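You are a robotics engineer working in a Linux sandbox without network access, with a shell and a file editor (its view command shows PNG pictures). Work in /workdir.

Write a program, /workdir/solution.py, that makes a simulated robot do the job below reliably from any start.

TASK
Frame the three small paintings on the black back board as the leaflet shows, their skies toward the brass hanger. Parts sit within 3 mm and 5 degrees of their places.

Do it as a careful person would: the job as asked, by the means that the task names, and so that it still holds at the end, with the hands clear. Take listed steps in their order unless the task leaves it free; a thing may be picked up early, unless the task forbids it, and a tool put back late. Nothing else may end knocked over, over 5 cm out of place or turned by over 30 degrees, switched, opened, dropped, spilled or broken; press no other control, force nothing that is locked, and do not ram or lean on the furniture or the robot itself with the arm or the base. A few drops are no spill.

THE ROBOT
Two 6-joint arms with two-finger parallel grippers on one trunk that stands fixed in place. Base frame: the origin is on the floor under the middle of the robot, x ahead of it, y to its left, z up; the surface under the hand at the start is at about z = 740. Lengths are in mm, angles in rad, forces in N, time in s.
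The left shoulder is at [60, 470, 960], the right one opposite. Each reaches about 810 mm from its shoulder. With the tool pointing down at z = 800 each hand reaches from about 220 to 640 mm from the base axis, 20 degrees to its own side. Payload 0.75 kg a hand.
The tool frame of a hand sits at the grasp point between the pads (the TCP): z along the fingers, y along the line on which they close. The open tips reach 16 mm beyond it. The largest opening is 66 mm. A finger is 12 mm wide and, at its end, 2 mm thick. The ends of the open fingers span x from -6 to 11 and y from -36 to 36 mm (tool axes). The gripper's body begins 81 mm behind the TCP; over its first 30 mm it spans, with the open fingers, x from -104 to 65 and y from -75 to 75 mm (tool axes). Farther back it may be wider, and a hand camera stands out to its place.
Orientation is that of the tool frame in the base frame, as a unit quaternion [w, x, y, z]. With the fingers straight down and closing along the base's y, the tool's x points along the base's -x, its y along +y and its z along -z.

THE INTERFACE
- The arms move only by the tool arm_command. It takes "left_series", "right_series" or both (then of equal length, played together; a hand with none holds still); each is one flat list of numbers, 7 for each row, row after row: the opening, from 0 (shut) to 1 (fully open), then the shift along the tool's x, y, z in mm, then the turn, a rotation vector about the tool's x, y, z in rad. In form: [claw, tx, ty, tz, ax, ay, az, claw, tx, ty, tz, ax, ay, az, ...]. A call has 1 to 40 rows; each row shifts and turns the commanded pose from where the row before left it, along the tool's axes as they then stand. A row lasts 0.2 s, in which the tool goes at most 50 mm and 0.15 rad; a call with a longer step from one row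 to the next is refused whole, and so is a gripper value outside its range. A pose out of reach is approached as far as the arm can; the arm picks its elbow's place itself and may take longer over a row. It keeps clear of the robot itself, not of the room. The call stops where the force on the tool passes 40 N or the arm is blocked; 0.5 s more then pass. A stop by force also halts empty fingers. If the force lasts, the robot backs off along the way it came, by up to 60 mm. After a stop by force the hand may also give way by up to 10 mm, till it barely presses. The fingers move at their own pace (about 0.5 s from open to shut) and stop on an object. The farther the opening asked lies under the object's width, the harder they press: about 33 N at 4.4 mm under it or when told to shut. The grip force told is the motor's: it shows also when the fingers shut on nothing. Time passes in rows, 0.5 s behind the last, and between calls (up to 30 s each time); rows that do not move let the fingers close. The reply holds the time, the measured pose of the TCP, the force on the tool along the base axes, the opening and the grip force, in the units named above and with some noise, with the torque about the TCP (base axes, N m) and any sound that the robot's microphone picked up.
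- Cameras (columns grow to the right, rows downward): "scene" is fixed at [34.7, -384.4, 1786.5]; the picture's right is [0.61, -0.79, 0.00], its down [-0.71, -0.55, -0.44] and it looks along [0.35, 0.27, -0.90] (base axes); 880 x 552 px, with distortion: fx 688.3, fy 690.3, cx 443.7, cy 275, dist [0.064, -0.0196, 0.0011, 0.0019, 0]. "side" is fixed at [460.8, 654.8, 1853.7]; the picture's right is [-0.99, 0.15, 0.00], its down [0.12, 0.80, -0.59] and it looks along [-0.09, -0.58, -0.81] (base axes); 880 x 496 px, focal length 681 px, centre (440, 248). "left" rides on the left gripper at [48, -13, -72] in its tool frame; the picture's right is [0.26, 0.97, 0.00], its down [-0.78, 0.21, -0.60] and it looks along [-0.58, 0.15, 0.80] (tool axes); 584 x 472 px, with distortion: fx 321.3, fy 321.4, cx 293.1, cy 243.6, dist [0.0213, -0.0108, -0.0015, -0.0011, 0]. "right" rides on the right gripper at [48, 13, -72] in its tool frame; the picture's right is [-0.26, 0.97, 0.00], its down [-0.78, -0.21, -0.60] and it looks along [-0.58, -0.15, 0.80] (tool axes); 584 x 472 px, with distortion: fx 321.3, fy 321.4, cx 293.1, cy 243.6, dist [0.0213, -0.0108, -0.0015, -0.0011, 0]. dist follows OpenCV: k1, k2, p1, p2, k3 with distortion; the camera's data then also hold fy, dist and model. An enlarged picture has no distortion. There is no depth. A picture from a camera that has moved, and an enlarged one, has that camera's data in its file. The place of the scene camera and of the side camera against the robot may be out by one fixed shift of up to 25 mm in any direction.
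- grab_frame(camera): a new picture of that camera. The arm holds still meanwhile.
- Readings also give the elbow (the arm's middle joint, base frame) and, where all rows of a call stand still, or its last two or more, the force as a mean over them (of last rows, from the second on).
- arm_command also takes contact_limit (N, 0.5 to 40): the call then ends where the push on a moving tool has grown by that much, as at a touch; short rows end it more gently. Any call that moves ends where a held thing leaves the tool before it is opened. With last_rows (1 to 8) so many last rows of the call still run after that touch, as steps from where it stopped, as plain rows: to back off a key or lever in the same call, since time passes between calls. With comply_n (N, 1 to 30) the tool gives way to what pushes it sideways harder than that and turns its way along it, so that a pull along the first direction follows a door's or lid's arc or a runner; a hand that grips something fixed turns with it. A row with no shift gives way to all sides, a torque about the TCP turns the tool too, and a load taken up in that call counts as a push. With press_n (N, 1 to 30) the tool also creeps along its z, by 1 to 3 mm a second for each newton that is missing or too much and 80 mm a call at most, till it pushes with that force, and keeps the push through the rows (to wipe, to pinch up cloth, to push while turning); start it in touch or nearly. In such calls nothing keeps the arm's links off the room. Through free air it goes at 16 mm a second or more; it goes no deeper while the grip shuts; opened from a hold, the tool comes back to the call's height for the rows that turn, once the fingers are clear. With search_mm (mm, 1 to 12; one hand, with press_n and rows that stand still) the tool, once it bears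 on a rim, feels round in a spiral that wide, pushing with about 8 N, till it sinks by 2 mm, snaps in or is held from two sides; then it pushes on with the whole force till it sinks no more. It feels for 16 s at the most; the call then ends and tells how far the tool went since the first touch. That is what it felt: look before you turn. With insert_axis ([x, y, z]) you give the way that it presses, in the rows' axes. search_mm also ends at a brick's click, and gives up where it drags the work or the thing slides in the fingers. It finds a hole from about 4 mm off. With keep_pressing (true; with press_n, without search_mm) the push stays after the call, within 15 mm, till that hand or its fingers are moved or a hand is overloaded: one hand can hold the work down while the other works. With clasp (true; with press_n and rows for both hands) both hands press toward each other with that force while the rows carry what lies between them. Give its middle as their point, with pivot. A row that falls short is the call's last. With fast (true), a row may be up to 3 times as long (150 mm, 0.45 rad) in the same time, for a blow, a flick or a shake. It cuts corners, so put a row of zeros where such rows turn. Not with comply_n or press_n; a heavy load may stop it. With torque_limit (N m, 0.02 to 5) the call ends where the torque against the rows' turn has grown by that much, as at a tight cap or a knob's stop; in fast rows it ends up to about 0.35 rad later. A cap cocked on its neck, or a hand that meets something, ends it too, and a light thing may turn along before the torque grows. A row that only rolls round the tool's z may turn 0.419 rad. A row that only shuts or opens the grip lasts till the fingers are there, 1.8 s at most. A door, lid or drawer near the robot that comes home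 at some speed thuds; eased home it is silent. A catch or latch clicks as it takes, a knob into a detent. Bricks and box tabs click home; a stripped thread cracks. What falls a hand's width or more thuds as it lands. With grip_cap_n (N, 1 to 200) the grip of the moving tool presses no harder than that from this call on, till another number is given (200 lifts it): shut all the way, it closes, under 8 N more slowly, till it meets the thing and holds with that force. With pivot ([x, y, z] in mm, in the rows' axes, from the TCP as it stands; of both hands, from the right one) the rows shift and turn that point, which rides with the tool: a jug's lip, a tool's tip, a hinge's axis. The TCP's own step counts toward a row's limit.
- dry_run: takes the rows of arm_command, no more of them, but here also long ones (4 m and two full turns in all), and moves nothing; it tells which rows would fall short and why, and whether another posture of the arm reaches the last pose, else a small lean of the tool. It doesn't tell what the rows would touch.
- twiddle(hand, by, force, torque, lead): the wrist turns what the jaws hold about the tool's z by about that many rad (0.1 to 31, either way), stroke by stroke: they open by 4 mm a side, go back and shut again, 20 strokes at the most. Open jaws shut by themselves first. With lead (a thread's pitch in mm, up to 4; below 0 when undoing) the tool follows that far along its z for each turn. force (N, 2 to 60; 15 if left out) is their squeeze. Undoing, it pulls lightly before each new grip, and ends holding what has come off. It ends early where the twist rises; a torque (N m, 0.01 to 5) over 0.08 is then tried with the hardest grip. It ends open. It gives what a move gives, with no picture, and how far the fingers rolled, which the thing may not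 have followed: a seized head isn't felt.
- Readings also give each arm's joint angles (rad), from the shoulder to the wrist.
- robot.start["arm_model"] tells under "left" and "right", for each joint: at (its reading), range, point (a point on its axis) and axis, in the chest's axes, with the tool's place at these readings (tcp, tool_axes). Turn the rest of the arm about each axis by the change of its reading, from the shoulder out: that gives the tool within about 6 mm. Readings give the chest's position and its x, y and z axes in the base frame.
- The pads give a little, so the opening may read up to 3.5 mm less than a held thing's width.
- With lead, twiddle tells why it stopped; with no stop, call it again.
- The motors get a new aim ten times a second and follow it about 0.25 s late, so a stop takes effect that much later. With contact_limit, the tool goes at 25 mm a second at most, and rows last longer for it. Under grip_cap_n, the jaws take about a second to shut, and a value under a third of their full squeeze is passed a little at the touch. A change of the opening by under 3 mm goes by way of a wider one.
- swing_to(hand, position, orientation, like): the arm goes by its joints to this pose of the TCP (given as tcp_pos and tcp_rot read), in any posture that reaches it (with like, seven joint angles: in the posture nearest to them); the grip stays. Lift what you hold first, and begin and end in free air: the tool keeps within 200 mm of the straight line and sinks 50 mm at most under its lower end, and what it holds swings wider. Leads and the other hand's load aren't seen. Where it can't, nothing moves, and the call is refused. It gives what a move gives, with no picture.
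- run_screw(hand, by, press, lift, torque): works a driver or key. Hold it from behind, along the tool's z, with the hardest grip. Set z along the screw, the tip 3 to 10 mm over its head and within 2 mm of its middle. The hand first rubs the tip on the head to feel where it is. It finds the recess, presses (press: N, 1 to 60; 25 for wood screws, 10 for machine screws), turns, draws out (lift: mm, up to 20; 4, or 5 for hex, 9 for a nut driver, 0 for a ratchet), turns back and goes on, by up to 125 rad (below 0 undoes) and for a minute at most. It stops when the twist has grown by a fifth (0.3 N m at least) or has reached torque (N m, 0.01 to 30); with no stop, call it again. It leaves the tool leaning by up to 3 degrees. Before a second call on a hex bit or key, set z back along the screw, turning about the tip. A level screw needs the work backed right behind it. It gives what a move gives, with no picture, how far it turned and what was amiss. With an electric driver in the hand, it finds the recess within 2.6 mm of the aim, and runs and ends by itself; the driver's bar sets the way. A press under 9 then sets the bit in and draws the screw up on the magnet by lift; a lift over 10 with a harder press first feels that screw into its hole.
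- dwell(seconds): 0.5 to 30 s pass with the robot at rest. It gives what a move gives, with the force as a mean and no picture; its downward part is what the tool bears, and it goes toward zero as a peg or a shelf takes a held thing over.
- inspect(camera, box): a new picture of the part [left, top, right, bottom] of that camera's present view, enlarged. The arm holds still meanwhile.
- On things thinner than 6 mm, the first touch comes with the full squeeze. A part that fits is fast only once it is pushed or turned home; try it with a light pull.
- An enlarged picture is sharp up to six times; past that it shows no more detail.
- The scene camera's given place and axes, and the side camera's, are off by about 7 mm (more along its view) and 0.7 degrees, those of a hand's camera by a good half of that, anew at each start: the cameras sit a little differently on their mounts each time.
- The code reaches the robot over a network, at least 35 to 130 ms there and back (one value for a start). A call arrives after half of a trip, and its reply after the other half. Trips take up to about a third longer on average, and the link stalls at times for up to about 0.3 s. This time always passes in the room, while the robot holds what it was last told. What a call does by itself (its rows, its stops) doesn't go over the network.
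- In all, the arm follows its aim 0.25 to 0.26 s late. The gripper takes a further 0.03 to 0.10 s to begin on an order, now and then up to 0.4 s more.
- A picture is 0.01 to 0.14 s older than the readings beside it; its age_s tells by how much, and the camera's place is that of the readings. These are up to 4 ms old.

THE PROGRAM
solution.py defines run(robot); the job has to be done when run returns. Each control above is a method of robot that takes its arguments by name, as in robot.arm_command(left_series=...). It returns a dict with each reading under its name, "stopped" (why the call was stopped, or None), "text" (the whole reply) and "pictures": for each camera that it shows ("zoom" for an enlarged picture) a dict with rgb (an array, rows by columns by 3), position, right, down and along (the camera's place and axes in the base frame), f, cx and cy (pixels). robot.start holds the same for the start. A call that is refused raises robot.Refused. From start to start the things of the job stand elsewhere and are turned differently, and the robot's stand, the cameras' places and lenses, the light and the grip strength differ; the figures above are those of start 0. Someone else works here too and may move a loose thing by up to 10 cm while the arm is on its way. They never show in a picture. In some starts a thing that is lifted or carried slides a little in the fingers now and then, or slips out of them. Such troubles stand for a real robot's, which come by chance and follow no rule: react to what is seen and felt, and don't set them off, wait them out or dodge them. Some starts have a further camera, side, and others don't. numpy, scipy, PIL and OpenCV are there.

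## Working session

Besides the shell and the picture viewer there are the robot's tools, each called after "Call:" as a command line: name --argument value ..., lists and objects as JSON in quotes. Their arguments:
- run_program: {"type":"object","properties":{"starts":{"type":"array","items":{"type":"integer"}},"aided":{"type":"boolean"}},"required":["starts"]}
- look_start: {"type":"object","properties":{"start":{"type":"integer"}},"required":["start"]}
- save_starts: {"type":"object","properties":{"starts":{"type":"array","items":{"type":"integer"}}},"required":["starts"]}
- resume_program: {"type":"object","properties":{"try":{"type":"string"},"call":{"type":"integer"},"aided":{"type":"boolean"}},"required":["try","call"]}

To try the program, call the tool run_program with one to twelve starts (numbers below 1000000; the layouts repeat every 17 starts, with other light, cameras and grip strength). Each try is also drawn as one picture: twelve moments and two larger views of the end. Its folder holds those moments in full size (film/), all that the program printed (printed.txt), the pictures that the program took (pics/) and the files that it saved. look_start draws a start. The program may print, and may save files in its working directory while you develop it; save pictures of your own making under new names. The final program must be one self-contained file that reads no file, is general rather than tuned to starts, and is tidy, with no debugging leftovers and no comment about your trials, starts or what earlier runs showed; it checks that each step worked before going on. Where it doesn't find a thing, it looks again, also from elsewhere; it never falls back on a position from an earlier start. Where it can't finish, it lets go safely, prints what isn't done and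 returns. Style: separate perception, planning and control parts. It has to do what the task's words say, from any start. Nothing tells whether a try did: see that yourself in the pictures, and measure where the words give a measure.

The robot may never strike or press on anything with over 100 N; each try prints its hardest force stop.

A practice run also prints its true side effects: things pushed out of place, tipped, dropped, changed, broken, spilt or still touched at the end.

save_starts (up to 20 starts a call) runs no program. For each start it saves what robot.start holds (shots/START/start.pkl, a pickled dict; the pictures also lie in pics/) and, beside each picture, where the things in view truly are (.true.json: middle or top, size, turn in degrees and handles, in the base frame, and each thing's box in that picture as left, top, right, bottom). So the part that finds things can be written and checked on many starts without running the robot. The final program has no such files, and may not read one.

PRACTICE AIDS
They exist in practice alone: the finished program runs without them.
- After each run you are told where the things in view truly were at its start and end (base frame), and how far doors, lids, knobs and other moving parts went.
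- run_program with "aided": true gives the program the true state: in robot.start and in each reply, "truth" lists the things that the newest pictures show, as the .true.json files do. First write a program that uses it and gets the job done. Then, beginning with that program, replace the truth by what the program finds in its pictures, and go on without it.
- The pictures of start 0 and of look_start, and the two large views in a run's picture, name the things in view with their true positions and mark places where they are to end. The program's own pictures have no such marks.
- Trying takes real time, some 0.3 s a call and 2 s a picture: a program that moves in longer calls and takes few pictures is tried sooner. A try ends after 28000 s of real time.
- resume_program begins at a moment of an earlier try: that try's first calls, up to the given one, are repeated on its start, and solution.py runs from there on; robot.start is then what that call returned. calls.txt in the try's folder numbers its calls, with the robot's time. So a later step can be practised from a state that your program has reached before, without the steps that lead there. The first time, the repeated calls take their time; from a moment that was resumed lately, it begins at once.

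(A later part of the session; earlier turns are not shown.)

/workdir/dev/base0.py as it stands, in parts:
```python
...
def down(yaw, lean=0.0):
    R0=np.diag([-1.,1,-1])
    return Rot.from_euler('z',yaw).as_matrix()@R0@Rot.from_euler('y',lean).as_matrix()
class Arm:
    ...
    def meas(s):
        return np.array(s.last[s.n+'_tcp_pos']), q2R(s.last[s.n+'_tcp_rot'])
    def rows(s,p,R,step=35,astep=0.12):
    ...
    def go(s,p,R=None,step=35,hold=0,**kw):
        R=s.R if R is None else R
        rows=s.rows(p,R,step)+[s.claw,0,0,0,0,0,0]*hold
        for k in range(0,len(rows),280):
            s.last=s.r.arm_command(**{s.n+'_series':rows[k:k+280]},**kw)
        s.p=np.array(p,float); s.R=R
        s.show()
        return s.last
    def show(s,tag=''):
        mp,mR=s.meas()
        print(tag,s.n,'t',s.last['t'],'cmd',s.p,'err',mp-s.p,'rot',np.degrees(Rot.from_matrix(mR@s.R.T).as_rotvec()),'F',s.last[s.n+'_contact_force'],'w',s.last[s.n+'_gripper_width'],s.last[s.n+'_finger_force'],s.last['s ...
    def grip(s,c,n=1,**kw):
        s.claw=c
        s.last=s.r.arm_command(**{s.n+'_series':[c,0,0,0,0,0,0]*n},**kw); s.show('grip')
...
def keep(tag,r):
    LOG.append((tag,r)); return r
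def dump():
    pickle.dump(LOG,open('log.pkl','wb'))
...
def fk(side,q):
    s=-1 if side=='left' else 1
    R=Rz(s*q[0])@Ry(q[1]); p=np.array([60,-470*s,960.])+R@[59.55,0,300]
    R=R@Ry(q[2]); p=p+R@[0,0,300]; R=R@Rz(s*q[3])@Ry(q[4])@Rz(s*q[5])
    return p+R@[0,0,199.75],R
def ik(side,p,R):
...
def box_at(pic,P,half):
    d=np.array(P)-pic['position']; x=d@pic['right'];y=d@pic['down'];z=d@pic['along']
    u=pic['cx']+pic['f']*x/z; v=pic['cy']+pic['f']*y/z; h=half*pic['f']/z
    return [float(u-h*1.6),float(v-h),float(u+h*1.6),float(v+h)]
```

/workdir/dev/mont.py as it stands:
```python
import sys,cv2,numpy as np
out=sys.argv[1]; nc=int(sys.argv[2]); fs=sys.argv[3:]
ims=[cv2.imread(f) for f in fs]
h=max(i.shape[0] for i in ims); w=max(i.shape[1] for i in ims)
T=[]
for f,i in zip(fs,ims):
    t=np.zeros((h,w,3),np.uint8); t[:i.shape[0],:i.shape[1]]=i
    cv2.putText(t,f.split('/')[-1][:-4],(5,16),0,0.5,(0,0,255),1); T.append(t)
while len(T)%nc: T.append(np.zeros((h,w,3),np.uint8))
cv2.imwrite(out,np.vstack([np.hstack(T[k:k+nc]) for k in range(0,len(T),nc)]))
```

```bash
cd /workdir; D=runs/004_start0; sed -n 2,8p $D/printed.txt | cut -c1-400; grep -B1 "J \(0\|ax\|side\)" $D/printed.txt | grep -v '^--' | paste - - | sed -E 's/ right t [0-9.]+ //; s/rot \[[^]]*\]//; s/w 66.* None \[\]//; s/\] \[[^]]*\]$/]/' | head -63; ls $D/pics/*.png | tr '\n' ' '
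```

```text
every row is in reach
right hand would fall short: row 1 (row 1: the arm is stretched; short by 255.0 mm and 0.0 rad; no clear posture reaches the last pose from here)
 right t 5.8 cmd [ 480. -520.  900.] err [-3.8  2.4 -0.5] rot [0.57 0.57 0.  ] F [-6.4, 2.2, -0.3] w 66.1 0.0 None []
   J a [ 0.4 -4.7  9.3  9.6  6.6 -3.6] [-0.12  0.32  1.7   0.01  1.14 -0.12]
grip right t 7.0 cmd [ 480. -520.  900.] err [-3.2  2.3 -0.7] rot [0.57 0.46 0.11] F [-6.7, 0.2, 0.1] w 66.1 0.1 None []
grip right t 8.8 cmd [ 480. -520.  900.] err [-2.1  2.2 -0.9] rot [0.57 0.34 0.11] F [-3.0, 0.6, 0.9] w 52.9 0.1 None []
grip right t 10.4 cmd [ 480. -520.  900.] err [-1.9  3.  -0.7] rot [0.8  0.23 0.11] F [-3.4, 0.5, -0.6] w 40.0 0.1 None []
cmd [ 480. -300. 1100.] err [-1.6 -0.1  0.6]  F [-4.9, -2.7, 2.4] 	   J side [  6.3 -14.1   8.4  11.1 -16.4  -7.1]
cmd [ 480. -300. 1100.] err [-0.5  0.1  0.6]  F [-1.8, -1.6, 0.6] 	   J side [ 0.6 -6.3  3.  -0.2 -7.7  5.7]
cmd [ 450. -200.  860.] err [-1.6 -1.2  1.4]  F [-5.8, -4.1, 0.4] 	   J 0 [-0.4 -5.5  4.4  0.7  5.5 -2.7]
cmd [ 452. -200.  860.] err [-0.9  0.5  1.6]  F [-6.1, -5.7, 0.0] 	   J ax0 [ 1.9 -3.7  0.6  0.   3.1 -0.1]
cmd [ 454. -200.  860.] err [-2.   1.   1.8]  F [-7.1, -4.7, 0.3] 	   J ax0 [ 4.1 -5.9  3.8  0.   2.1  2.1]
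cmd [ 456. -200.  860.] err [-1.9  1.1  1.5]  F [-7.4, -4.4, 0.0] 	   J ax0 [ 4.1 -5.1  3.5  0.   1.6  4.1]
cmd [ 458. -200.  860.] err [-1.3  1.   1.7]  F [-8.5, -4.9, 0.9] 	   J ax0 [ 3.2 -4.   0.9  0.   3.2  5.2]
cmd [ 460. -200.  860.] err [-1.5  0.7  1.8]  F [-7.1, -5.4, 0.0] 	   J ax0 [ 2.9 -5.2  2.6  0.   2.6  4.9]
cmd [ 462. -200.  860.] err [-1.1  1.   1.9]  F [-7.8, -4.9, -0.2] 	   J ax0 [ 3.  -3.8 -0.2  0.   4.   5. ]
cmd [ 464. -200.  860.] err [-1.2  1.2  1.7]  F [-8.4, -5.3, 0.3] 	   J ax0 [ 3.9 -4.5  1.7 -1.2  1.1  6.4]
cmd [ 462. -200.  860.] err [1.1 1.3 1.9]  F [0.0, -0.1, 2.5] 	   J ax0 [ 1.4  1.5 -9.5 -1.2  6.4  3.9]
cmd [ 460. -200.  860.] err [1.9 0.6 0.3]  F [3.6, 3.0, 2.3] 	   J ax0 [ -1.2   5.6 -11.    0.    5.4   0.8]
cmd [ 458. -200.  860.] err [ 1.5  0.  -2.2]  F [5.8, 3.9, 0.6] 	   J ax0 [ -1.1  12.3 -13.6  -1.7   9.7   1.6]
cmd [ 456. -200.  860.] err [ 1.5 -0.5 -4.3]  F [6.8, 5.1, 0.1] 	   J ax0 [ -2.9  16.5 -13.3   0.7   8.4  -1.2]
cmd [ 454. -200.  860.] err [ 1.4 -0.7 -6.2]  F [7.8, 5.5, -1.6] 	   J ax0 [ -3.4  21.4 -14.9   1.4   9.6  -2. ]
cmd [ 452. -200.  860.] err [ 0.9 -1.2 -7.6]  F [8.8, 5.6, -1.8] 	   J ax0 [ -2.8  23.8 -13.7  -0.9  10.   -0.4]
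cmd [ 450. -200.  860.] err [ 1.1 -1.3 -8.3]  F [9.8, 5.7, -1.8] 	   J ax0 [ -3.2  25.1 -13.5  -0.9   8.3  -0.9]
cmd [ 448. -200.  860.] err [ 1.4 -0.9 -8.1]  F [9.9, 5.3, -2.1] 	   J ax0 [ -3.6  25.6 -14.9   1.    8.1  -2. ]
cmd [ 446. -200.  860.] err [ 1.3 -0.8 -8. ]  F [9.1, 5.8, -2.3] 	   J ax0 [ -2.9  24.3 -13.   -0.2   5.8  -2.8]
cmd [ 444. -200.  860.] err [ 1.1 -0.8 -7.4]  F [9.4, 6.1, -1.7] 	   J ax0 [ -3.1  23.9 -14.3   1.1   9.2  -3.6]
cmd [ 446. -200.  860.] err [-1.  -0.8 -7.3]  F [3.5, 1.9, -2.6] 	   J ax0 [-0.6 18.6 -5.3  1.1  5.6 -1.1]
cmd [ 448. -200.  860.] err [-3.  -0.7 -7.1]  F [-1.1, -1.6, -2.9] 	   J ax0 [ 2.5 12.4  4.7 -0.2  0.1  2.6]
cmd [ 450. -200.  860.] err [-2.5  0.9 -4.1]  F [-2.6, -2.6, -2.8] 	   J ax0 [ 5.4  8.2  0.9 -2.2  2.1  6.3]
cmd [ 450. -198.  860.] err [-2.1 -0.5 -2.8]  F [-3.3, -3.0, -1.9] 	   J ax1 [ 2.3  3.1  5.  -1.6  0.3  3. ]
cmd [ 450. -196.  860.] err [-1.  -1.8 -1.3]  F [-5.5, -4.0, -1.2] 	   J ax1 [-1.5 -0.4  5.5 -1.1  0.5 -1. ]
cmd [ 450. -194.  860.] err [-0.4 -1.6  0.3]  F [-6.5, -3.9, -1.2] 	   J ax1 [-2.1 -2.6  3.4 -0.5  1.9 -1.8]
cmd [ 450. -192.  860.] err [-0.2 -1.6  1.6]  F [-6.6, -5.3, 0.3] 	   J ax1 [-2.5 -5.7  4.1  0.   1.6 -0.5]
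cmd [ 450. -190.  860.] err [ 0.  -1.7  2.2]  F [-7.1, -5.3, -0.1] 	   J ax1 [-2.4 -7.2  4.7 -1.3  0.9  0.1]
cmd [ 450. -188.  860.] err [ 0.3 -1.9  2. ]  F [-6.4, -5.4, -0.5] 	   J ax1 [-3.1 -6.6  4.3 -1.3  0.7 -0.6]
cmd [ 450. -186.  860.] err [ 0.4 -0.9  2.2]  F [-6.7, -5.1, -0.7] 	   J ax1 [-2.  -3.8 -1.4  0.   5.2  0. ]
cmd [ 450. -188.  860.] err [0.5 1.2 2.2]  F [-2.6, -1.7, 1.6] 	   J ax1 [ 1.9 -0.6 -6.9 -1.3  5.9  4.4]
cmd [ 450. -190.  860.] err [0.4 2.7 1.7]  F [4.1, 3.0, 1.4] 	   J ax1 [  4.1   3.6 -12.5   0.    8.9   6.1]
cmd [ 450. -192.  860.] err [0.8 3.1 1. ]  F [4.4, 2.5, 1.6] 	   J ax1 [  5.    7.  -16.   -1.8  10.1   7.7]
cmd [ 450. -194.  860.] err [ 0.4  2.7 -1. ]  F [5.3, 3.9, 0.4] 	   J ax1 [  4.5  10.8 -15.3  -1.   10.1   6.9]
cmd [ 450. -196.  860.] err [ 0.3  2.6 -2.6]  F [6.1, 4.6, -0.3] 	   J ax1 [  4.2  15.4 -17.5  -0.3  12.1   6.3]
cmd [ 450. -198.  860.] err [ 0.   1.9 -4.6]  F [6.8, 5.5, -0.6] 	   J ax1 [  3.4  16.3 -11.7  -0.3   5.4   5.5]
cmd [ 450. -200.  860.] err [-0.4  2.  -5.9]  F [7.4, 5.1, -1.1] 	   J ax1 [  3.8  20.1 -13.5   0.3   7.8   3.7]
cmd [ 450. -202.  860.] err [-0.8  1.5 -7.7]  F [8.4, 6.6, -2.0] 	   J ax1 [  3.9  24.3 -14.2  -0.8   9.8   6.2]
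cmd [ 450. -204.  860.] err [-0.2  1.8 -7.9]  F [8.8, 6.7, -1.9] 	   J ax1 [  3.5  24.9 -14.4  -0.3   6.7   5.6]
cmd [ 450. -206.  860.] err [-0.2  1.5 -7.7]  F [9.1, 6.7, -2.5] 	   J ax1 [  3.   24.1 -13.6  -0.4   6.7   5.2]
cmd [ 450. -204.  860.] err [-0.2 -0.5 -7.6]  F [3.0, 1.8, -2.7] 	   J ax1 [-0.5 20.5 -7.7 -0.4  4.4  1.7]
cmd [ 450. -202.  860.] err [-0.2 -2.4 -7.3]  F [-1.3, -1.2, -3.0] 	   J ax1 [-3.8 16.8 -2.3 -0.4  2.7 -1.6]
cmd [ 450. -200.  860.] err [-0.8 -2.1 -6.2]  F [-2.2, -1.4, -2.7] 	   J ax1 [-2.8 12.4  1.3  0.2  0.8 -2.9]
cmd [ 450. -200.  862.] err [-0.8 -2.1 -7.5]  F [-2.3, -0.9, -3.2] 	   J ax2 [-2.6 15.9 -0.2 -0.3  1.4 -2.4]
cmd [ 450. -200.  864.] err [-1.6 -2.5 -8.5]  F [-0.6, -0.7, -3.0] 	   J ax2 [-1.9 18.1 -0.1 -1.4  4.8 -1.3]
cmd [ 450. -200.  866.] err [-1.3 -2.1 -9.4]  F [-0.3, -1.1, -4.0] 	   J ax2 [-2.  21.8 -3.3 -0.2  5.9 -1.9]
cmd [ 450. -200.  868.] err [ -1.4  -2.2 -11.1]  F [1.8, -0.5, -4.7] 	   J ax2 [-2.1 23.7 -0.4 -0.2  1.1 -2. ]
cmd [ 450. -200.  870.] err [ -1.8  -2.8 -12.2]  F [1.0, 1.4, -4.1] 	   J ax2 [-2.4 24.8  1.7 -0.8  0.7 -2.1]
cmd [ 450. -200.  872.] err [ -2.   -2.7 -12.2]  F [1.4, 0.5, -4.6] 	   J ax2 [-2.  24.3  2.6 -0.7  0.3 -1.7]
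cmd [ 450. -200.  874.] err [ -2.2  -2.8 -12.6]  F [1.0, 0.8, -4.5] 	   J ax2 [-1.2 24.8  3.3 -2.5  0.3 -0.2]
cmd [ 450. -200.  872.] err [ -2.1  -2.7 -10.2]  F [2.0, 1.2, -2.7] 	   J ax2 [-1.9 21.2  0.7 -0.7  5.3 -1.6]
cmd [ 450. -200.  870.] err [-1.4 -1.8 -7.7]  F [2.1, 1.2, -1.7] 	   J ax2 [-0.9 18.3 -3.5 -1.4  8.  -0.3]
cmd [ 450. -200.  868.] err [-0.4 -1.5 -5.8]  F [3.1, 0.6, -1.2] 	   J ax2 [-2.  15.3 -5.2 -0.3  7.2 -1.9]
cmd [ 450. -200.  866.] err [ 0.2 -0.6 -3.7]  F [3.6, 1.2, -0.4] 	   J ax2 [-1.6 12.  -7.2  0.8  6.9 -1.9]
cmd [ 450. -200.  864.] err [ 1.2 -0.1 -1.6]  F [3.4, 2.1, 0.4] 	   J ax2 [ -1.   10.4 -12.2  -1.7  10.2  -0.3]
cmd [ 450. -200.  862.] err [2.  0.3 0.6]  F [3.6, 2.5, 0.7] 	   J ax2 [ -1.7   6.5 -13.5  -0.6   9.8  -1.4]
cmd [ 450. -200.  860.] err [2.4 0.7 2.1]  F [3.5, 1.3, 2.2] 	   J ax2 [ -1.2   3.3 -13.5  -1.3   8.5  -0.7]
cmd [ 450. -200.  858.] err [2.3 0.7 2.6]  F [3.3, 1.8, 2.0] 	   J ax2 [ -1.3   0.5 -10.5  -0.7   5.6  -1. ]
cmd [ 450. -200.  856.] err [2.5 0.8 3.7]  F [2.9, 0.8, 2.8] 	   J ax2 [-1.6 -2.2 -9.9 -0.1  4.8 -1.5]
cmd [ 450. -200.  854.] err [2.9 1.  5.4]  F [1.4, 1.1, 3.7] 	   J ax2 [ -1.7  -3.4 -14.1  -0.1  10.2  -1.6]
cmd [ 450. -200.  856.] err [2.8 1.  3.2]  F [-1.2, -0.9, 1.5] 	   J ax2 [ -1.6  -0.3 -11.3  -0.1   4.4  -1.5]
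cmd [ 450. -200.  858.] err [1.9 0.6 1.2]  F [-1.2, -1.7, 1.3] 	   J ax2 [-1.   1.4 -6.8 -0.7  1.  -0.7]
cmd [ 450. -200.  860.] err [ 1.1 -0.1 -0.7]  F [-2.4, -2.1, 0.0] 	   J ax2 [-0.8  4.3 -5.  -1.8  1.8 -0. ]
runs/004_start0/pics/000_left.png runs/004_start0/pics/000_right.png runs/004_start0/pics/000_scene.png runs/004_start0/pics/000_side.png runs/004_start0/pics/007_right.png runs/004_start0/pics/008_zoom.png runs/004_start0/pics/010_right.png runs/004_start0/pics/012_right.png runs/004_start0/pics/015_right.png runs/004_start0/pics/016_zoom.png runs/004_start0/pics/018_right.png runs/004_start0/pics/023_zoom.png runs/004_start0/pics/024_zoom.png runs/004_start0/pics/027_zoom.png runs/004_start0/pics/028_zoom.png 
```

```bash
cd /workdir; P=runs/004_start0/pics; python3 dev/mont.py v/a.png 2 $P/023_zoom.png $P/024_zoom.png $P/027_zoom.png $P/028_zoom.png;  python3 dev/mont.py v/b.png 3 $P/007_right.png $P/010_right.png $P/015_right.png $P/018_right.png $P/008_zoom.png $P/016_zoom.png
```

```text
(no output)
```

View /workdir/v/a.png

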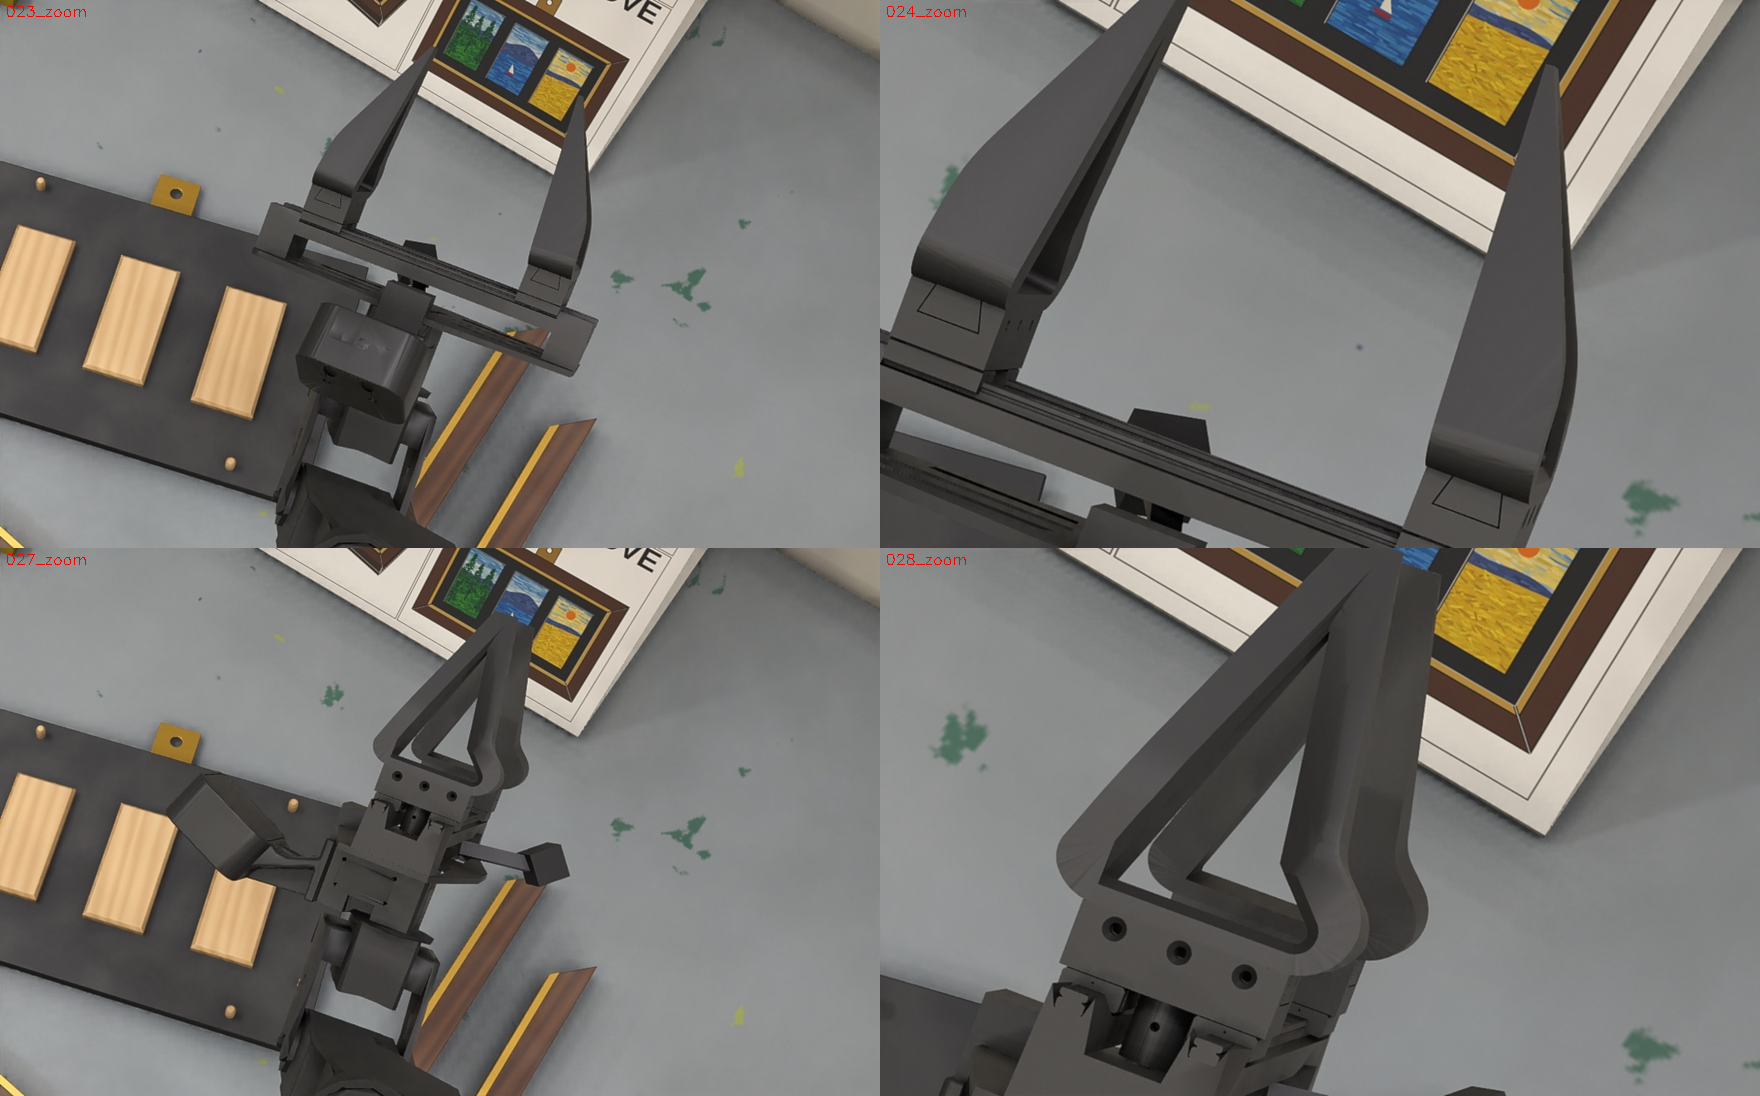

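View /workdir/v/b.png

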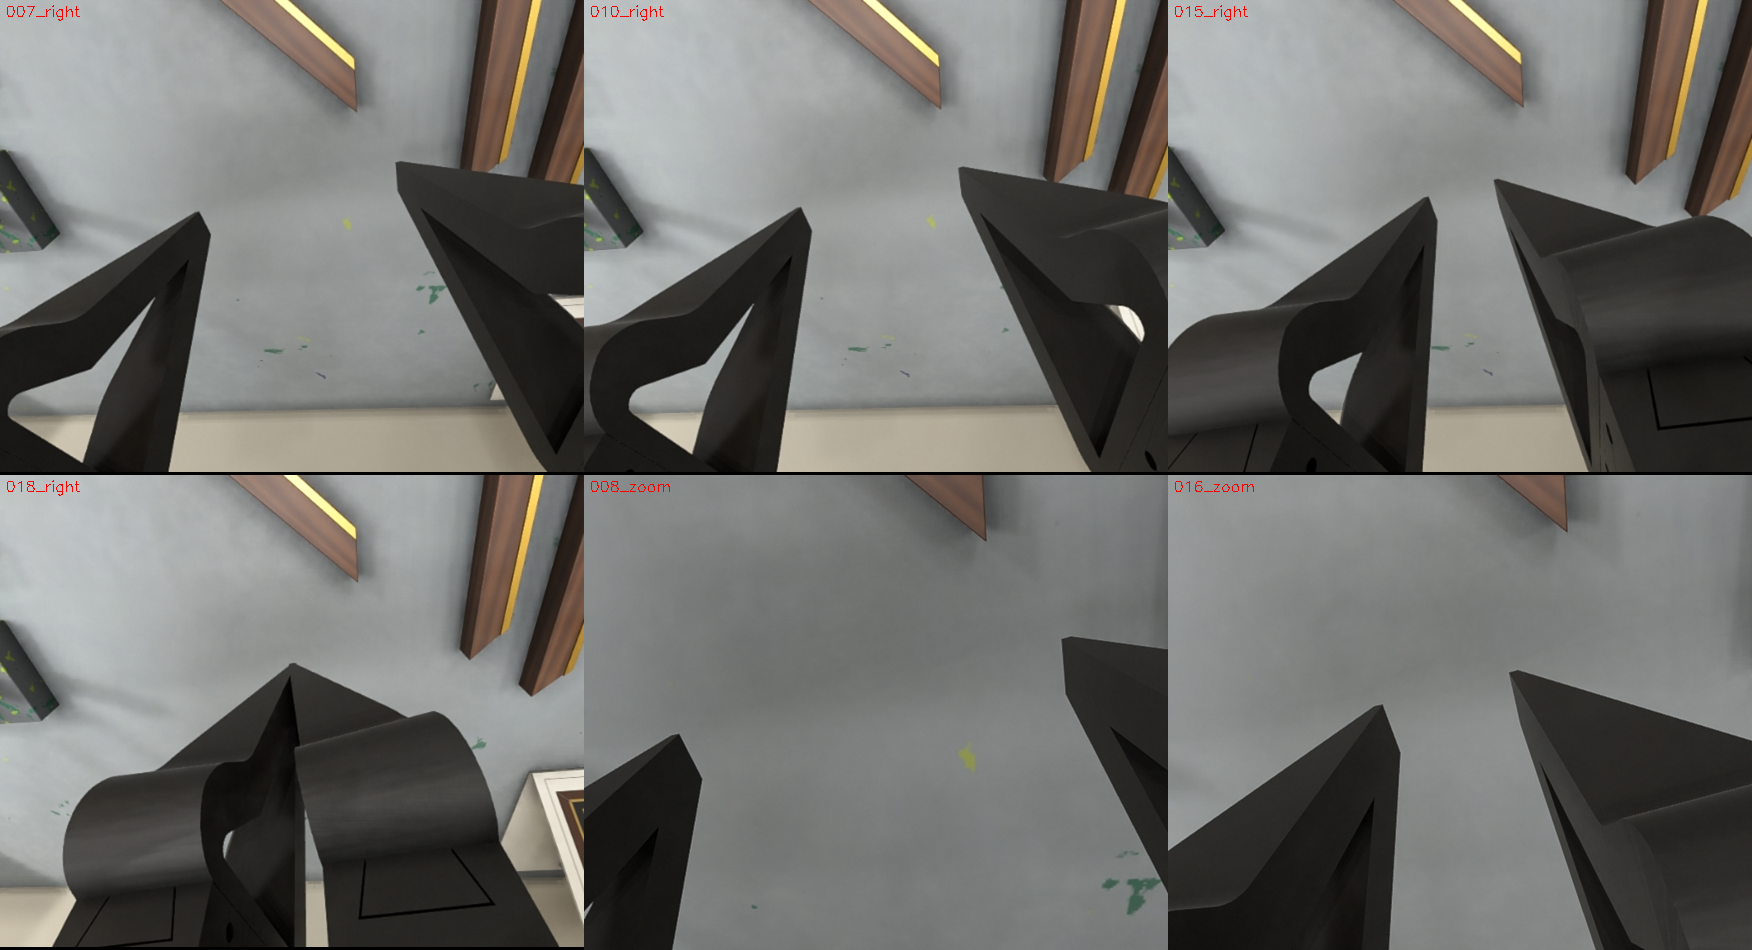

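```bash
cd /workdir; cat >> dev/base0.py <<'E'
def settle(a,p,R,n=5,verbose=True):
    if not hasattr(a,'band'): a.band=np.array([[-3,-5,-12,-6,-3,-5],[3,22,4,6,8,5]])*1e-3
    qt=ik(a.n,np.array(p,float),R)
    for i in range(n):
        qm=ik(a.n,*a.meas()); qc=ik(a.n,a.p,a.R); need=qt-qm; e=qm-qc
        if np.linalg.norm(a.meas()[0]-p)<0.6 and np.abs(need).max()<0.004: break
        lag=np.where(need>0,np.minimum(e,a.band[0]),np.maximum(e,a.band[1]))
        new=np.where(np.abs(need)>[.0006,.0008,.001,.002,.002,.002],qt-lag,qc)
        a.go(*fk(a.n,new),hold=1)
        if verbose: print('      left',a.meas()[0]-p,np.round(1000*(qt-ik(a.n,*a.meas())),1))
E
cat dev/base0.py > solution.py; cat >> solution.py <<'E'
def run(robot):
    L=Arm(robot,'left'); R=Arm(robot,'right')
    keep('start',robot.start)
    L.go([330,450,1050],down(0))
    sc=robot.start['pictures']['scene']
    R.claw=0.7
    Rg=down(np.radians(-5))
    R.go([499,-344,820],Rg); settle(R,[499,-344,800],Rg); keep('h',robot.grab_frame(camera='right'))
    settle(R,[499,-344,760],Rg); keep('h',robot.grab_frame(camera='right'))
    R.grip(0); keep('h',robot.grab_frame(camera='right'))
    R.go([499,-344,850],Rg); keep('h',robot.grab_frame(camera='right'))
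    R.go([430,-330,1050],down(0))
    P=np.array([430,-300,1250.]); v=sc['position']-P; v/=np.linalg.norm(v)
    z=np.array([0.3,0.1,1.]); z/=np.linalg.norm(z)
    R.go([480,-300,1150],down(0,np.pi/2))
    R.go(P,down(0,np.pi-0.1))
    keep('g',(R.last,robot.inspect(camera='scene',box=box_at(sc,P,100))))
    keep('g',(R.last,robot.inspect(camera='side',box=box_at(robot.start['pictures']['side'],P,70))))
    R.go([480,-300,1150],down(0,np.pi/2))
    R.go([430,-330,1050],down(0))
    R.go([499,-344,820],Rg); settle(R,[499,-344,800],Rg); settle(R,[499,-344,761],Rg); R.grip(0.7)
    R.go([499,-344,850],Rg)
    Rg=down(np.radians(12)); R.claw=1
    R.go([425,-138,850],Rg); settle(R,[425,-138,800],Rg); keep('h',robot.grab_frame(camera='right'))
    settle(R,[425,-138,762],Rg); keep('h',robot.grab_frame(camera='right'))
    R.grip(0); keep('h',robot.grab_frame(camera='right'))
    R.go([425,-138,780],Rg); keep('h',robot.grab_frame(camera='right'))
    keep('g',(R.last,robot.inspect(camera='side',box=box_at(robot.start['pictures']['side'],[425,-138,750],130))))
    Rg=down(np.radians(-25))
    R.go([455,-60,780],Rg,step=10); keep('h',robot.grab_frame(camera='right'))
    R.go([455,-60,762],Rg,step=10); R.grip(1); R.go([425,-138,900],Rg)
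    dump()
E
```

```text
(no output)
```

Call:
run_program --starts '[0]'

```text
start 0: the program crashed; ended at 24 s after 23 calls; force stops 0; side effects: tri left is still touched; picture: runs/005_start0/film.png
truly, at the start (base frame, mm): back board middle [433.0, -134.0, 750.0], turned -70.0 degrees; forest painting middle [433.0, 148.0, 749.0], turned -90.0 degrees; lake painting middle [300.0, 201.0, 749.0], turned 118.0 degrees; field painting middle [579.0, 124.0, 749.0], turned -167.0 degrees; long frame moulding middle [258.0, -86.0, 751.0], turned -94.0 degrees; long frame moulding middle [384.0, -575.0, 751.0], turned 48.0 degrees; short frame moulding middle [495.0, -344.0, 751.0], turned 3.0 degrees; short frame moulding middle [459.0, -398.0, 751.0], turned 4.0 degrees; leaflet middle [769.0, -97.0, 873.0], turned -88.0 degrees
truly, at the end (base frame, mm): back board middle [433.0, -134.0, 750.0], turned -70.0 degrees; forest painting middle [433.0, 148.0, 749.0], turned -90.0 degrees; lake painting middle [300.0, 201.0, 749.0], turned 118.0 degrees; field painting middle [579.0, 124.0, 749.0], turned -167.0 degrees; long frame moulding middle [258.0, -86.0, 751.0], turned -94.0 degrees; long frame moulding middle [384.0, -575.0, 751.0], turned 48.0 degrees; short frame moulding middle [434.0, -321.0, 1068.0], turned 5.0 degrees; short frame moulding middle [459.0, -398.0, 751.0], turned 4.0 degrees
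  797.77] err [-0.65  0.62  1.13] rot [ 0.55  0.29 -0.29] F [-7.5, -3.0, 2.2] w 45.9 0.0 None []
      left [-0.8  0.4 -1.1] [-1.  -4.8  4.5 -0.8 -7.9 -3.3]
 right t 11.8 cmd [ 495.82 -348.22  755.07] err [3.08 4.92 5.23] rot [ 0.75 -0.59 -0.29] F [1.1, -0.4, 2.7] w 45.9 0.0 None []
      left [-0.1  0.7  0.3] [-1.3  2.6 -4.  -0.8  5.8  4.5]
 right t 12.8 cmd [ 499.53 -347.79  757.44] err [-1.23  2.99  1.86] rot [ 0.39 -0.09  0.13] F [-7.2, -1.7, 2.0] w 45.9 0.1 None []
      left [-0.7 -0.8 -0.7] [-0.1 -0.9 -1.3  4.2 -1.  -1.7]
 right t 13.9 cmd [ 504.85 -343.43  771.32] err [ -6.05   0.23 -10.82] rot [-0.39  1.49  0.26] F [0.2, 0.3, -5.2] w 45.9 0.2 None []
      left [-0.2  0.8  0.5] [ 0.4 -0.2  2.7 -6.8 -5.  -3.9]
 right t 14.9 cmd [ 500.88 -346.41  767.35] err [-1.98  2.81 -7.45] rot [ 0.2   1.05 -0.43] F [8.3, 2.0, -5.2] w 45.9 0.0 None []
      left [-0.1  0.4 -0.1] [ 0.8  0.4 -1.2 -5.1  2.1  1.4]
 right t 15.9 cmd [ 504.14 -342.81  771.02] err [ -5.64  -0.79 -10.42] rot [ 0.21  1.62 -0.23] F [-0.8, -0.8, -4.2] w 45.9 0.1 None []
      left [-0.5  0.4  0.6] [ 0.2  0.7  1.3 -4.2 -5.2 14.2]
grip right t 17.6 cmd [ 504.14 -342.81  771.02] err [-3.94 -0.59 -8.92] rot [ 0.21  1.4  -0.23] F [3.2, 0.9, 0.0] w 21.1 32.7 None []
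 right t 19.1 cmd [ 499. -344.  850.] err [ -3.9  -0.1 -12.6] rot [-0.16  1.5   0.19] F [0.0, 0.0, -5.4] w 21.1 32.7 None []
 right t 21.3 cmd [ 430. -330. 1050.] err [ 1.2 -0.3 -9.6] rot [-0.34  1.38 -0.23] F [1.7, -0.4, -3.9] w 21.1 32.9 None []
 right t 22.9 cmd [ 480. -300. 1150.] err [-37.8 -21.8 -72.5] rot [  0.51 -65.4    0.34] F [-12.7, -3.8, -4.7] w 21.1 32.0 None []
 right t 23.8 cmd [ 430. -300. 1250.] err [  12.   -21.4 -172.6] rot [   0.48 -149.56   -0.29] F [2.9, 0.9, 2.5] w 21.1 33.0 None []
Traceback (most recent call last):
  File "solution.py", line 90, in run
    keep('g',(R.last,robot.inspect(camera='side',box=box_at(robot.start['pictures']['side'],P,70))))
                     ~~~~~~~~~~~~~^^^^^^^^^^^^^^^^^^^^^^^^^^^^^^^^^^^^^^^^^^^^^^^^^^^^^^^^^^^^^^^^
Refused: -64.48271654007854 is not a number from 0 to 496
```

```bash
cd /workdir; cat >> dev/base0.py <<'E'
def goq(a,q):
    q0=ik(a.n,a.p,a.R) if not hasattr(a,'q') else a.q
    n=int(np.ceil(np.abs(q-q0).max()/0.05)); rows=[]
    for k in range(1,n+1):
        p,R=fk(a.n,q0+(q-q0)*k/n); rows+=a.rows(p,R,45,0.14); a.p,a.R=p,R
    for k in range(0,len(rows),280): a.last=a.r.arm_command(**{a.n+'_series':rows[k:k+280]})
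    a.q=q; a.show('goq')
def zoom(robot,cam,P,half):
    pic=robot.start['pictures'][cam]; b=box_at(pic,P,half); h,w=pic['rgb'].shape[:2]
    b=[max(0,b[0]),max(0,b[1]),min(w,b[2]),min(h,b[3])]
    try: return robot.inspect(camera=cam,box=b)
    except robot.Refused as e: print('refused',e)
E
cat dev/base0.py > solution.py; cat >> solution.py <<'E'
def show_under(robot,R,q,half):
    q0=ik(R.n,R.p,R.R); R.q=q0
    goq(R,np.array(q)); P=R.meas()[0]+10*R.R[:,2]; print(P)
    keep('g',(R.last,zoom(robot,'scene',P,half)))
    keep('g',(R.last,zoom(robot,'side',P,half)))
    goq(R,q0); del R.q
def run(robot):
    L=Arm(robot,'left'); R=Arm(robot,'right')
    keep('start',robot.start)
    L.go([330,450,1050],down(0))
    sc=robot.start['pictures']['scene']
    R.claw=0.7
    Rg=down(np.radians(-5))
    R.go([499,-344,820],Rg); settle(R,[499,-344,800],Rg,2)
    settle(R,[499,-344,760],Rg,2); keep('h',robot.grab_frame(camera='right'))
    R.grip(0); keep('h',robot.grab_frame(camera='right'))
    R.go([499,-344,850],Rg); keep('h',robot.grab_frame(camera='right'))
    R.go([430,-330,950],down(0))
    show_under(robot,R,[0.75,0.5,1.2,0,-1.78,0.0],85)
    R.go([499,-344,820],Rg); settle(R,[499,-344,800],Rg,2); settle(R,[499,-344,761],Rg,2); R.grip(0.7)
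    R.go([499,-344,850],Rg)
    Rg=down(np.radians(12)); R.claw=1
    R.go([425,-138,850],Rg); settle(R,[425,-138,800],Rg,2); keep('h',robot.grab_frame(camera='right'))
    settle(R,[425,-138,762],Rg,2); keep('h',robot.grab_frame(camera='right'))
    R.grip(0); keep('h',robot.grab_frame(camera='right'))
    R.go([425,-138,800],Rg); keep('h',robot.grab_frame(camera='right'))
    keep('g',(R.last,zoom(robot,'side',[425,-138,750],130)))
    Rg=down(np.radians(-25))
    R.go([455,-60,790],Rg,step=10); keep('h',robot.grab_frame(camera='right'))
    R.go([455,-60,760],Rg,step=10); R.grip(1); R.go([425,-138,900],Rg)
    R.go([330,-450,1050],down(0))
    L.go([433,148,900],down(0)); keep('h',robot.grab_frame(camera='left'))
    L.go([433,148,800],down(0)); keep('h',robot.grab_frame(camera='left'))
    dump()
E
```

```text
(no output)
```

Call:
run_program --starts '[0]'

```text
start 0: the program ran to its end; ended at 74 s after 47 calls; force stops 0; side effects: none; picture: runs/006_start0/film.png
truly, at the start (base frame, mm): back board middle [433.0, -134.0, 750.0], turned -70.0 degrees; forest painting middle [433.0, 148.0, 749.0], turned -90.0 degrees; lake painting middle [300.0, 201.0, 749.0], turned 118.0 degrees; field painting middle [579.0, 124.0, 749.0], turned -167.0 degrees; long frame moulding middle [258.0, -86.0, 751.0], turned -94.0 degrees; long frame moulding middle [384.0, -575.0, 751.0], turned 48.0 degrees; short frame moulding middle [495.0, -344.0, 751.0], turned 3.0 degrees; short frame moulding middle [459.0, -398.0, 751.0], turned 4.0 degrees; leaflet middle [769.0, -97.0, 873.0], turned -88.0 degrees
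truly, at the end (base frame, mm): back board middle [463.0, -66.0, 750.0], turned -106.0 degrees; forest painting middle [433.0, 148.0, 749.0], turned -90.0 degrees; lake painting middle [300.0, 201.0, 749.0], turned 118.0 degrees; field painting middle [579.0, 124.0, 749.0], turned -167.0 degrees; long frame moulding middle [258.0, -86.0, 751.0], turned -94.0 degrees; long frame moulding middle [384.0, -575.0, 751.0], turned 48.0 degrees; short frame moulding middle [491.0, -343.0, 751.0], turned 5.0 degrees; short frame moulding middle [459.0, -398.0, 751.0], turned 4.0 degrees; leaflet middle [769.0, -97.0, 873.0], turned -88.0 degrees; square collar middle [425.0, -750.0, 753.0], turned -97.0 degrees; easel post middle [525.0, -775.0, 851.0], turned -90.0 degrees
e []
      left [-0.4 -0.1  1.3] [-0.6  5.7 -5.9  1.7  3.9  3.5]
 right t 47.7 cmd [ 497.47 -344.33  756.1 ] err [1.23 0.33 6.2 ] rot [ 0.53 -0.77  0.3 ] F [-9.4, -3.5, 8.6] w 21.2 32.6 None []
      left [-0.3  0.   1.3] [-0.7  5.4 -5.2  1.7  3.6  3.4]
grip right t 48.7 cmd [ 497.47 -344.33  756.1 ] err [-0.07  0.03  2.1 ] rot [0.33 0.04 0.29] F [-7.1, -3.2, 1.7] w 46.1 0.1 None []
 right t 50.0 cmd [ 499. -344.  850.] err [ -4.7  -0.9 -11.8] rot [-0.39  1.62  0.3 ] F [0.1, -0.9, -4.9] w 46.1 0.0 None []
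 right t 52.0 cmd [ 425. -138.  850.] err [-1.1 -1.4  1.9] rot [ 0.01 -0.11  0.52] F [-7.5, -6.4, 0.4] w 65.9 0.1 None []
 right t 53.3 cmd [ 421.87 -140.84  792.32] err [1.33 1.34 4.88] rot [ 0.39 -0.46  0.2 ] F [1.2, 1.4, 2.6] w 65.9 0.0 None []
      left [-1.8 -1.5 -2.8] [ -0.4   0.2 -11.4   0.5   8.3  -5.8]
 right t 54.3 cmd [ 424.48 -138.47  796.39] err [-1.18 -1.23  1.51] rot [-0.07  0.06 -0.11] F [-5.3, -5.0, 2.4] w 65.9 0.0 None []
      left [-1.7 -1.7 -2.1] [ 0.2 -2.6 -3.2  0.1 -4.2  3.1]
 right t 55.8 cmd [ 421.82 -140.89  755.76] err [ 3.58  3.19 12.84] rot [ 0.67 -0.66  0.92] F [-1.3, -2.1, 15.6] w 65.7 0.0 None []
      left [0.4 0.3 6.6] [ 0.5 14.9 -3.1 -1.1 -6.2 12.1]
 right t 56.8 cmd [ 424.95 -138.04  752.24] err [ 0.65  0.64 16.26] rot [ 0.51 -0.46  1.84] F [-13.0, -12.3, 22.0] w 65.2 0.0 None []
      left [0.6 0.6 6.5] [ 0.5 15.3 -4.3 -1.7 -2.6 16.4]
grip right t 58.5 cmd [ 424.95 -138.04  752.24] err [ 2.15  3.84 15.76] rot [ 0.89 -0.77  0.11] F [-10.1, -7.6, 20.8] w 38.7 32.8 None []
 right t 59.7 cmd [ 425. -138.  800.] err [ -3.6  -3.6 -15.3] rot [-0.94  1.28 -0.18] F [5.2, 4.5, -8.7] w 38.7 33.3 None []
 right t 62.5 cmd [455. -60. 790.] err [ 0.4 -4.7 -2.2] rot [-0.6   0.48  0.18] F [-9.4, -9.8, -1.6] w 38.7 32.5 None []
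 right t 64.0 cmd [455. -60. 760.] err [ 2.9 -2.   8.4] rot [-0.05 -0.22  0.18] F [-6.7, -6.8, 9.9] w 39.1 32.8 None []
grip right t 65.0 cmd [455. -60. 760.] err [ 5.4 -2.1  8.4] rot [ 0.1  -0.61  0.29] F [-4.0, -5.6, 7.9] w 65.7 0.0 None []
 right t 66.7 cmd [ 425. -138.  900.] err [ 1.1 -1.3 -9.5] rot [-0.73  0.4   0.15] F [7.6, 7.0, -0.6] w 66.2 0.1 None []
 right t 69.6 cmd [ 330. -450. 1050.] err [ 2.1 -1.2 -3.3] rot [ 0.46  0.34 -0.11] F [3.5, 0.2, -0.4] w 66.2 0.1 None []
 left t 72.5 cmd [433. 148. 900.] err [-1.2  0.1  2.5] rot [-0.46  0.23 -0.34] F [-6.1, 5.3, -1.0] w 66.0 0.1 None []
 left t 73.9 cmd [433. 148. 800.] err [ 2.8 -3.4  7.1] rot [-0.8  -0.34  0.  ] F [1.6, -1.4, 2.6] w 66.0 0.0 None []
```

```bash
cd /workdir; P=runs/006_start0/pics; ls $P/*.png | tr '\n' ' '; python3 dev/mont.py v/a.png 2 $(ls $P/*zoom.png);  python3 dev/mont.py v/b.png 3 $(ls $P/*right.png | tail -n +2) $(ls $P/*left.png | tail -1)
```

```text
runs/006_start0/pics/000_left.png runs/006_start0/pics/000_right.png runs/006_start0/pics/000_scene.png runs/006_start0/pics/000_side.png runs/006_start0/pics/008_right.png runs/006_start0/pics/011_right.png runs/006_start0/pics/013_right.png runs/006_start0/pics/018_zoom.png runs/006_start0/pics/020_zoom.png runs/006_start0/pics/037_right.png runs/006_start0/pics/040_right.png runs/006_start0/pics/042_right.png runs/006_start0/pics/045_right.png runs/006_start0/pics/046_zoom.png runs/006_start0/pics/048_right.png runs/006_start0/pics/056_left.png runs/006_start0/pics/058_left.png 
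```

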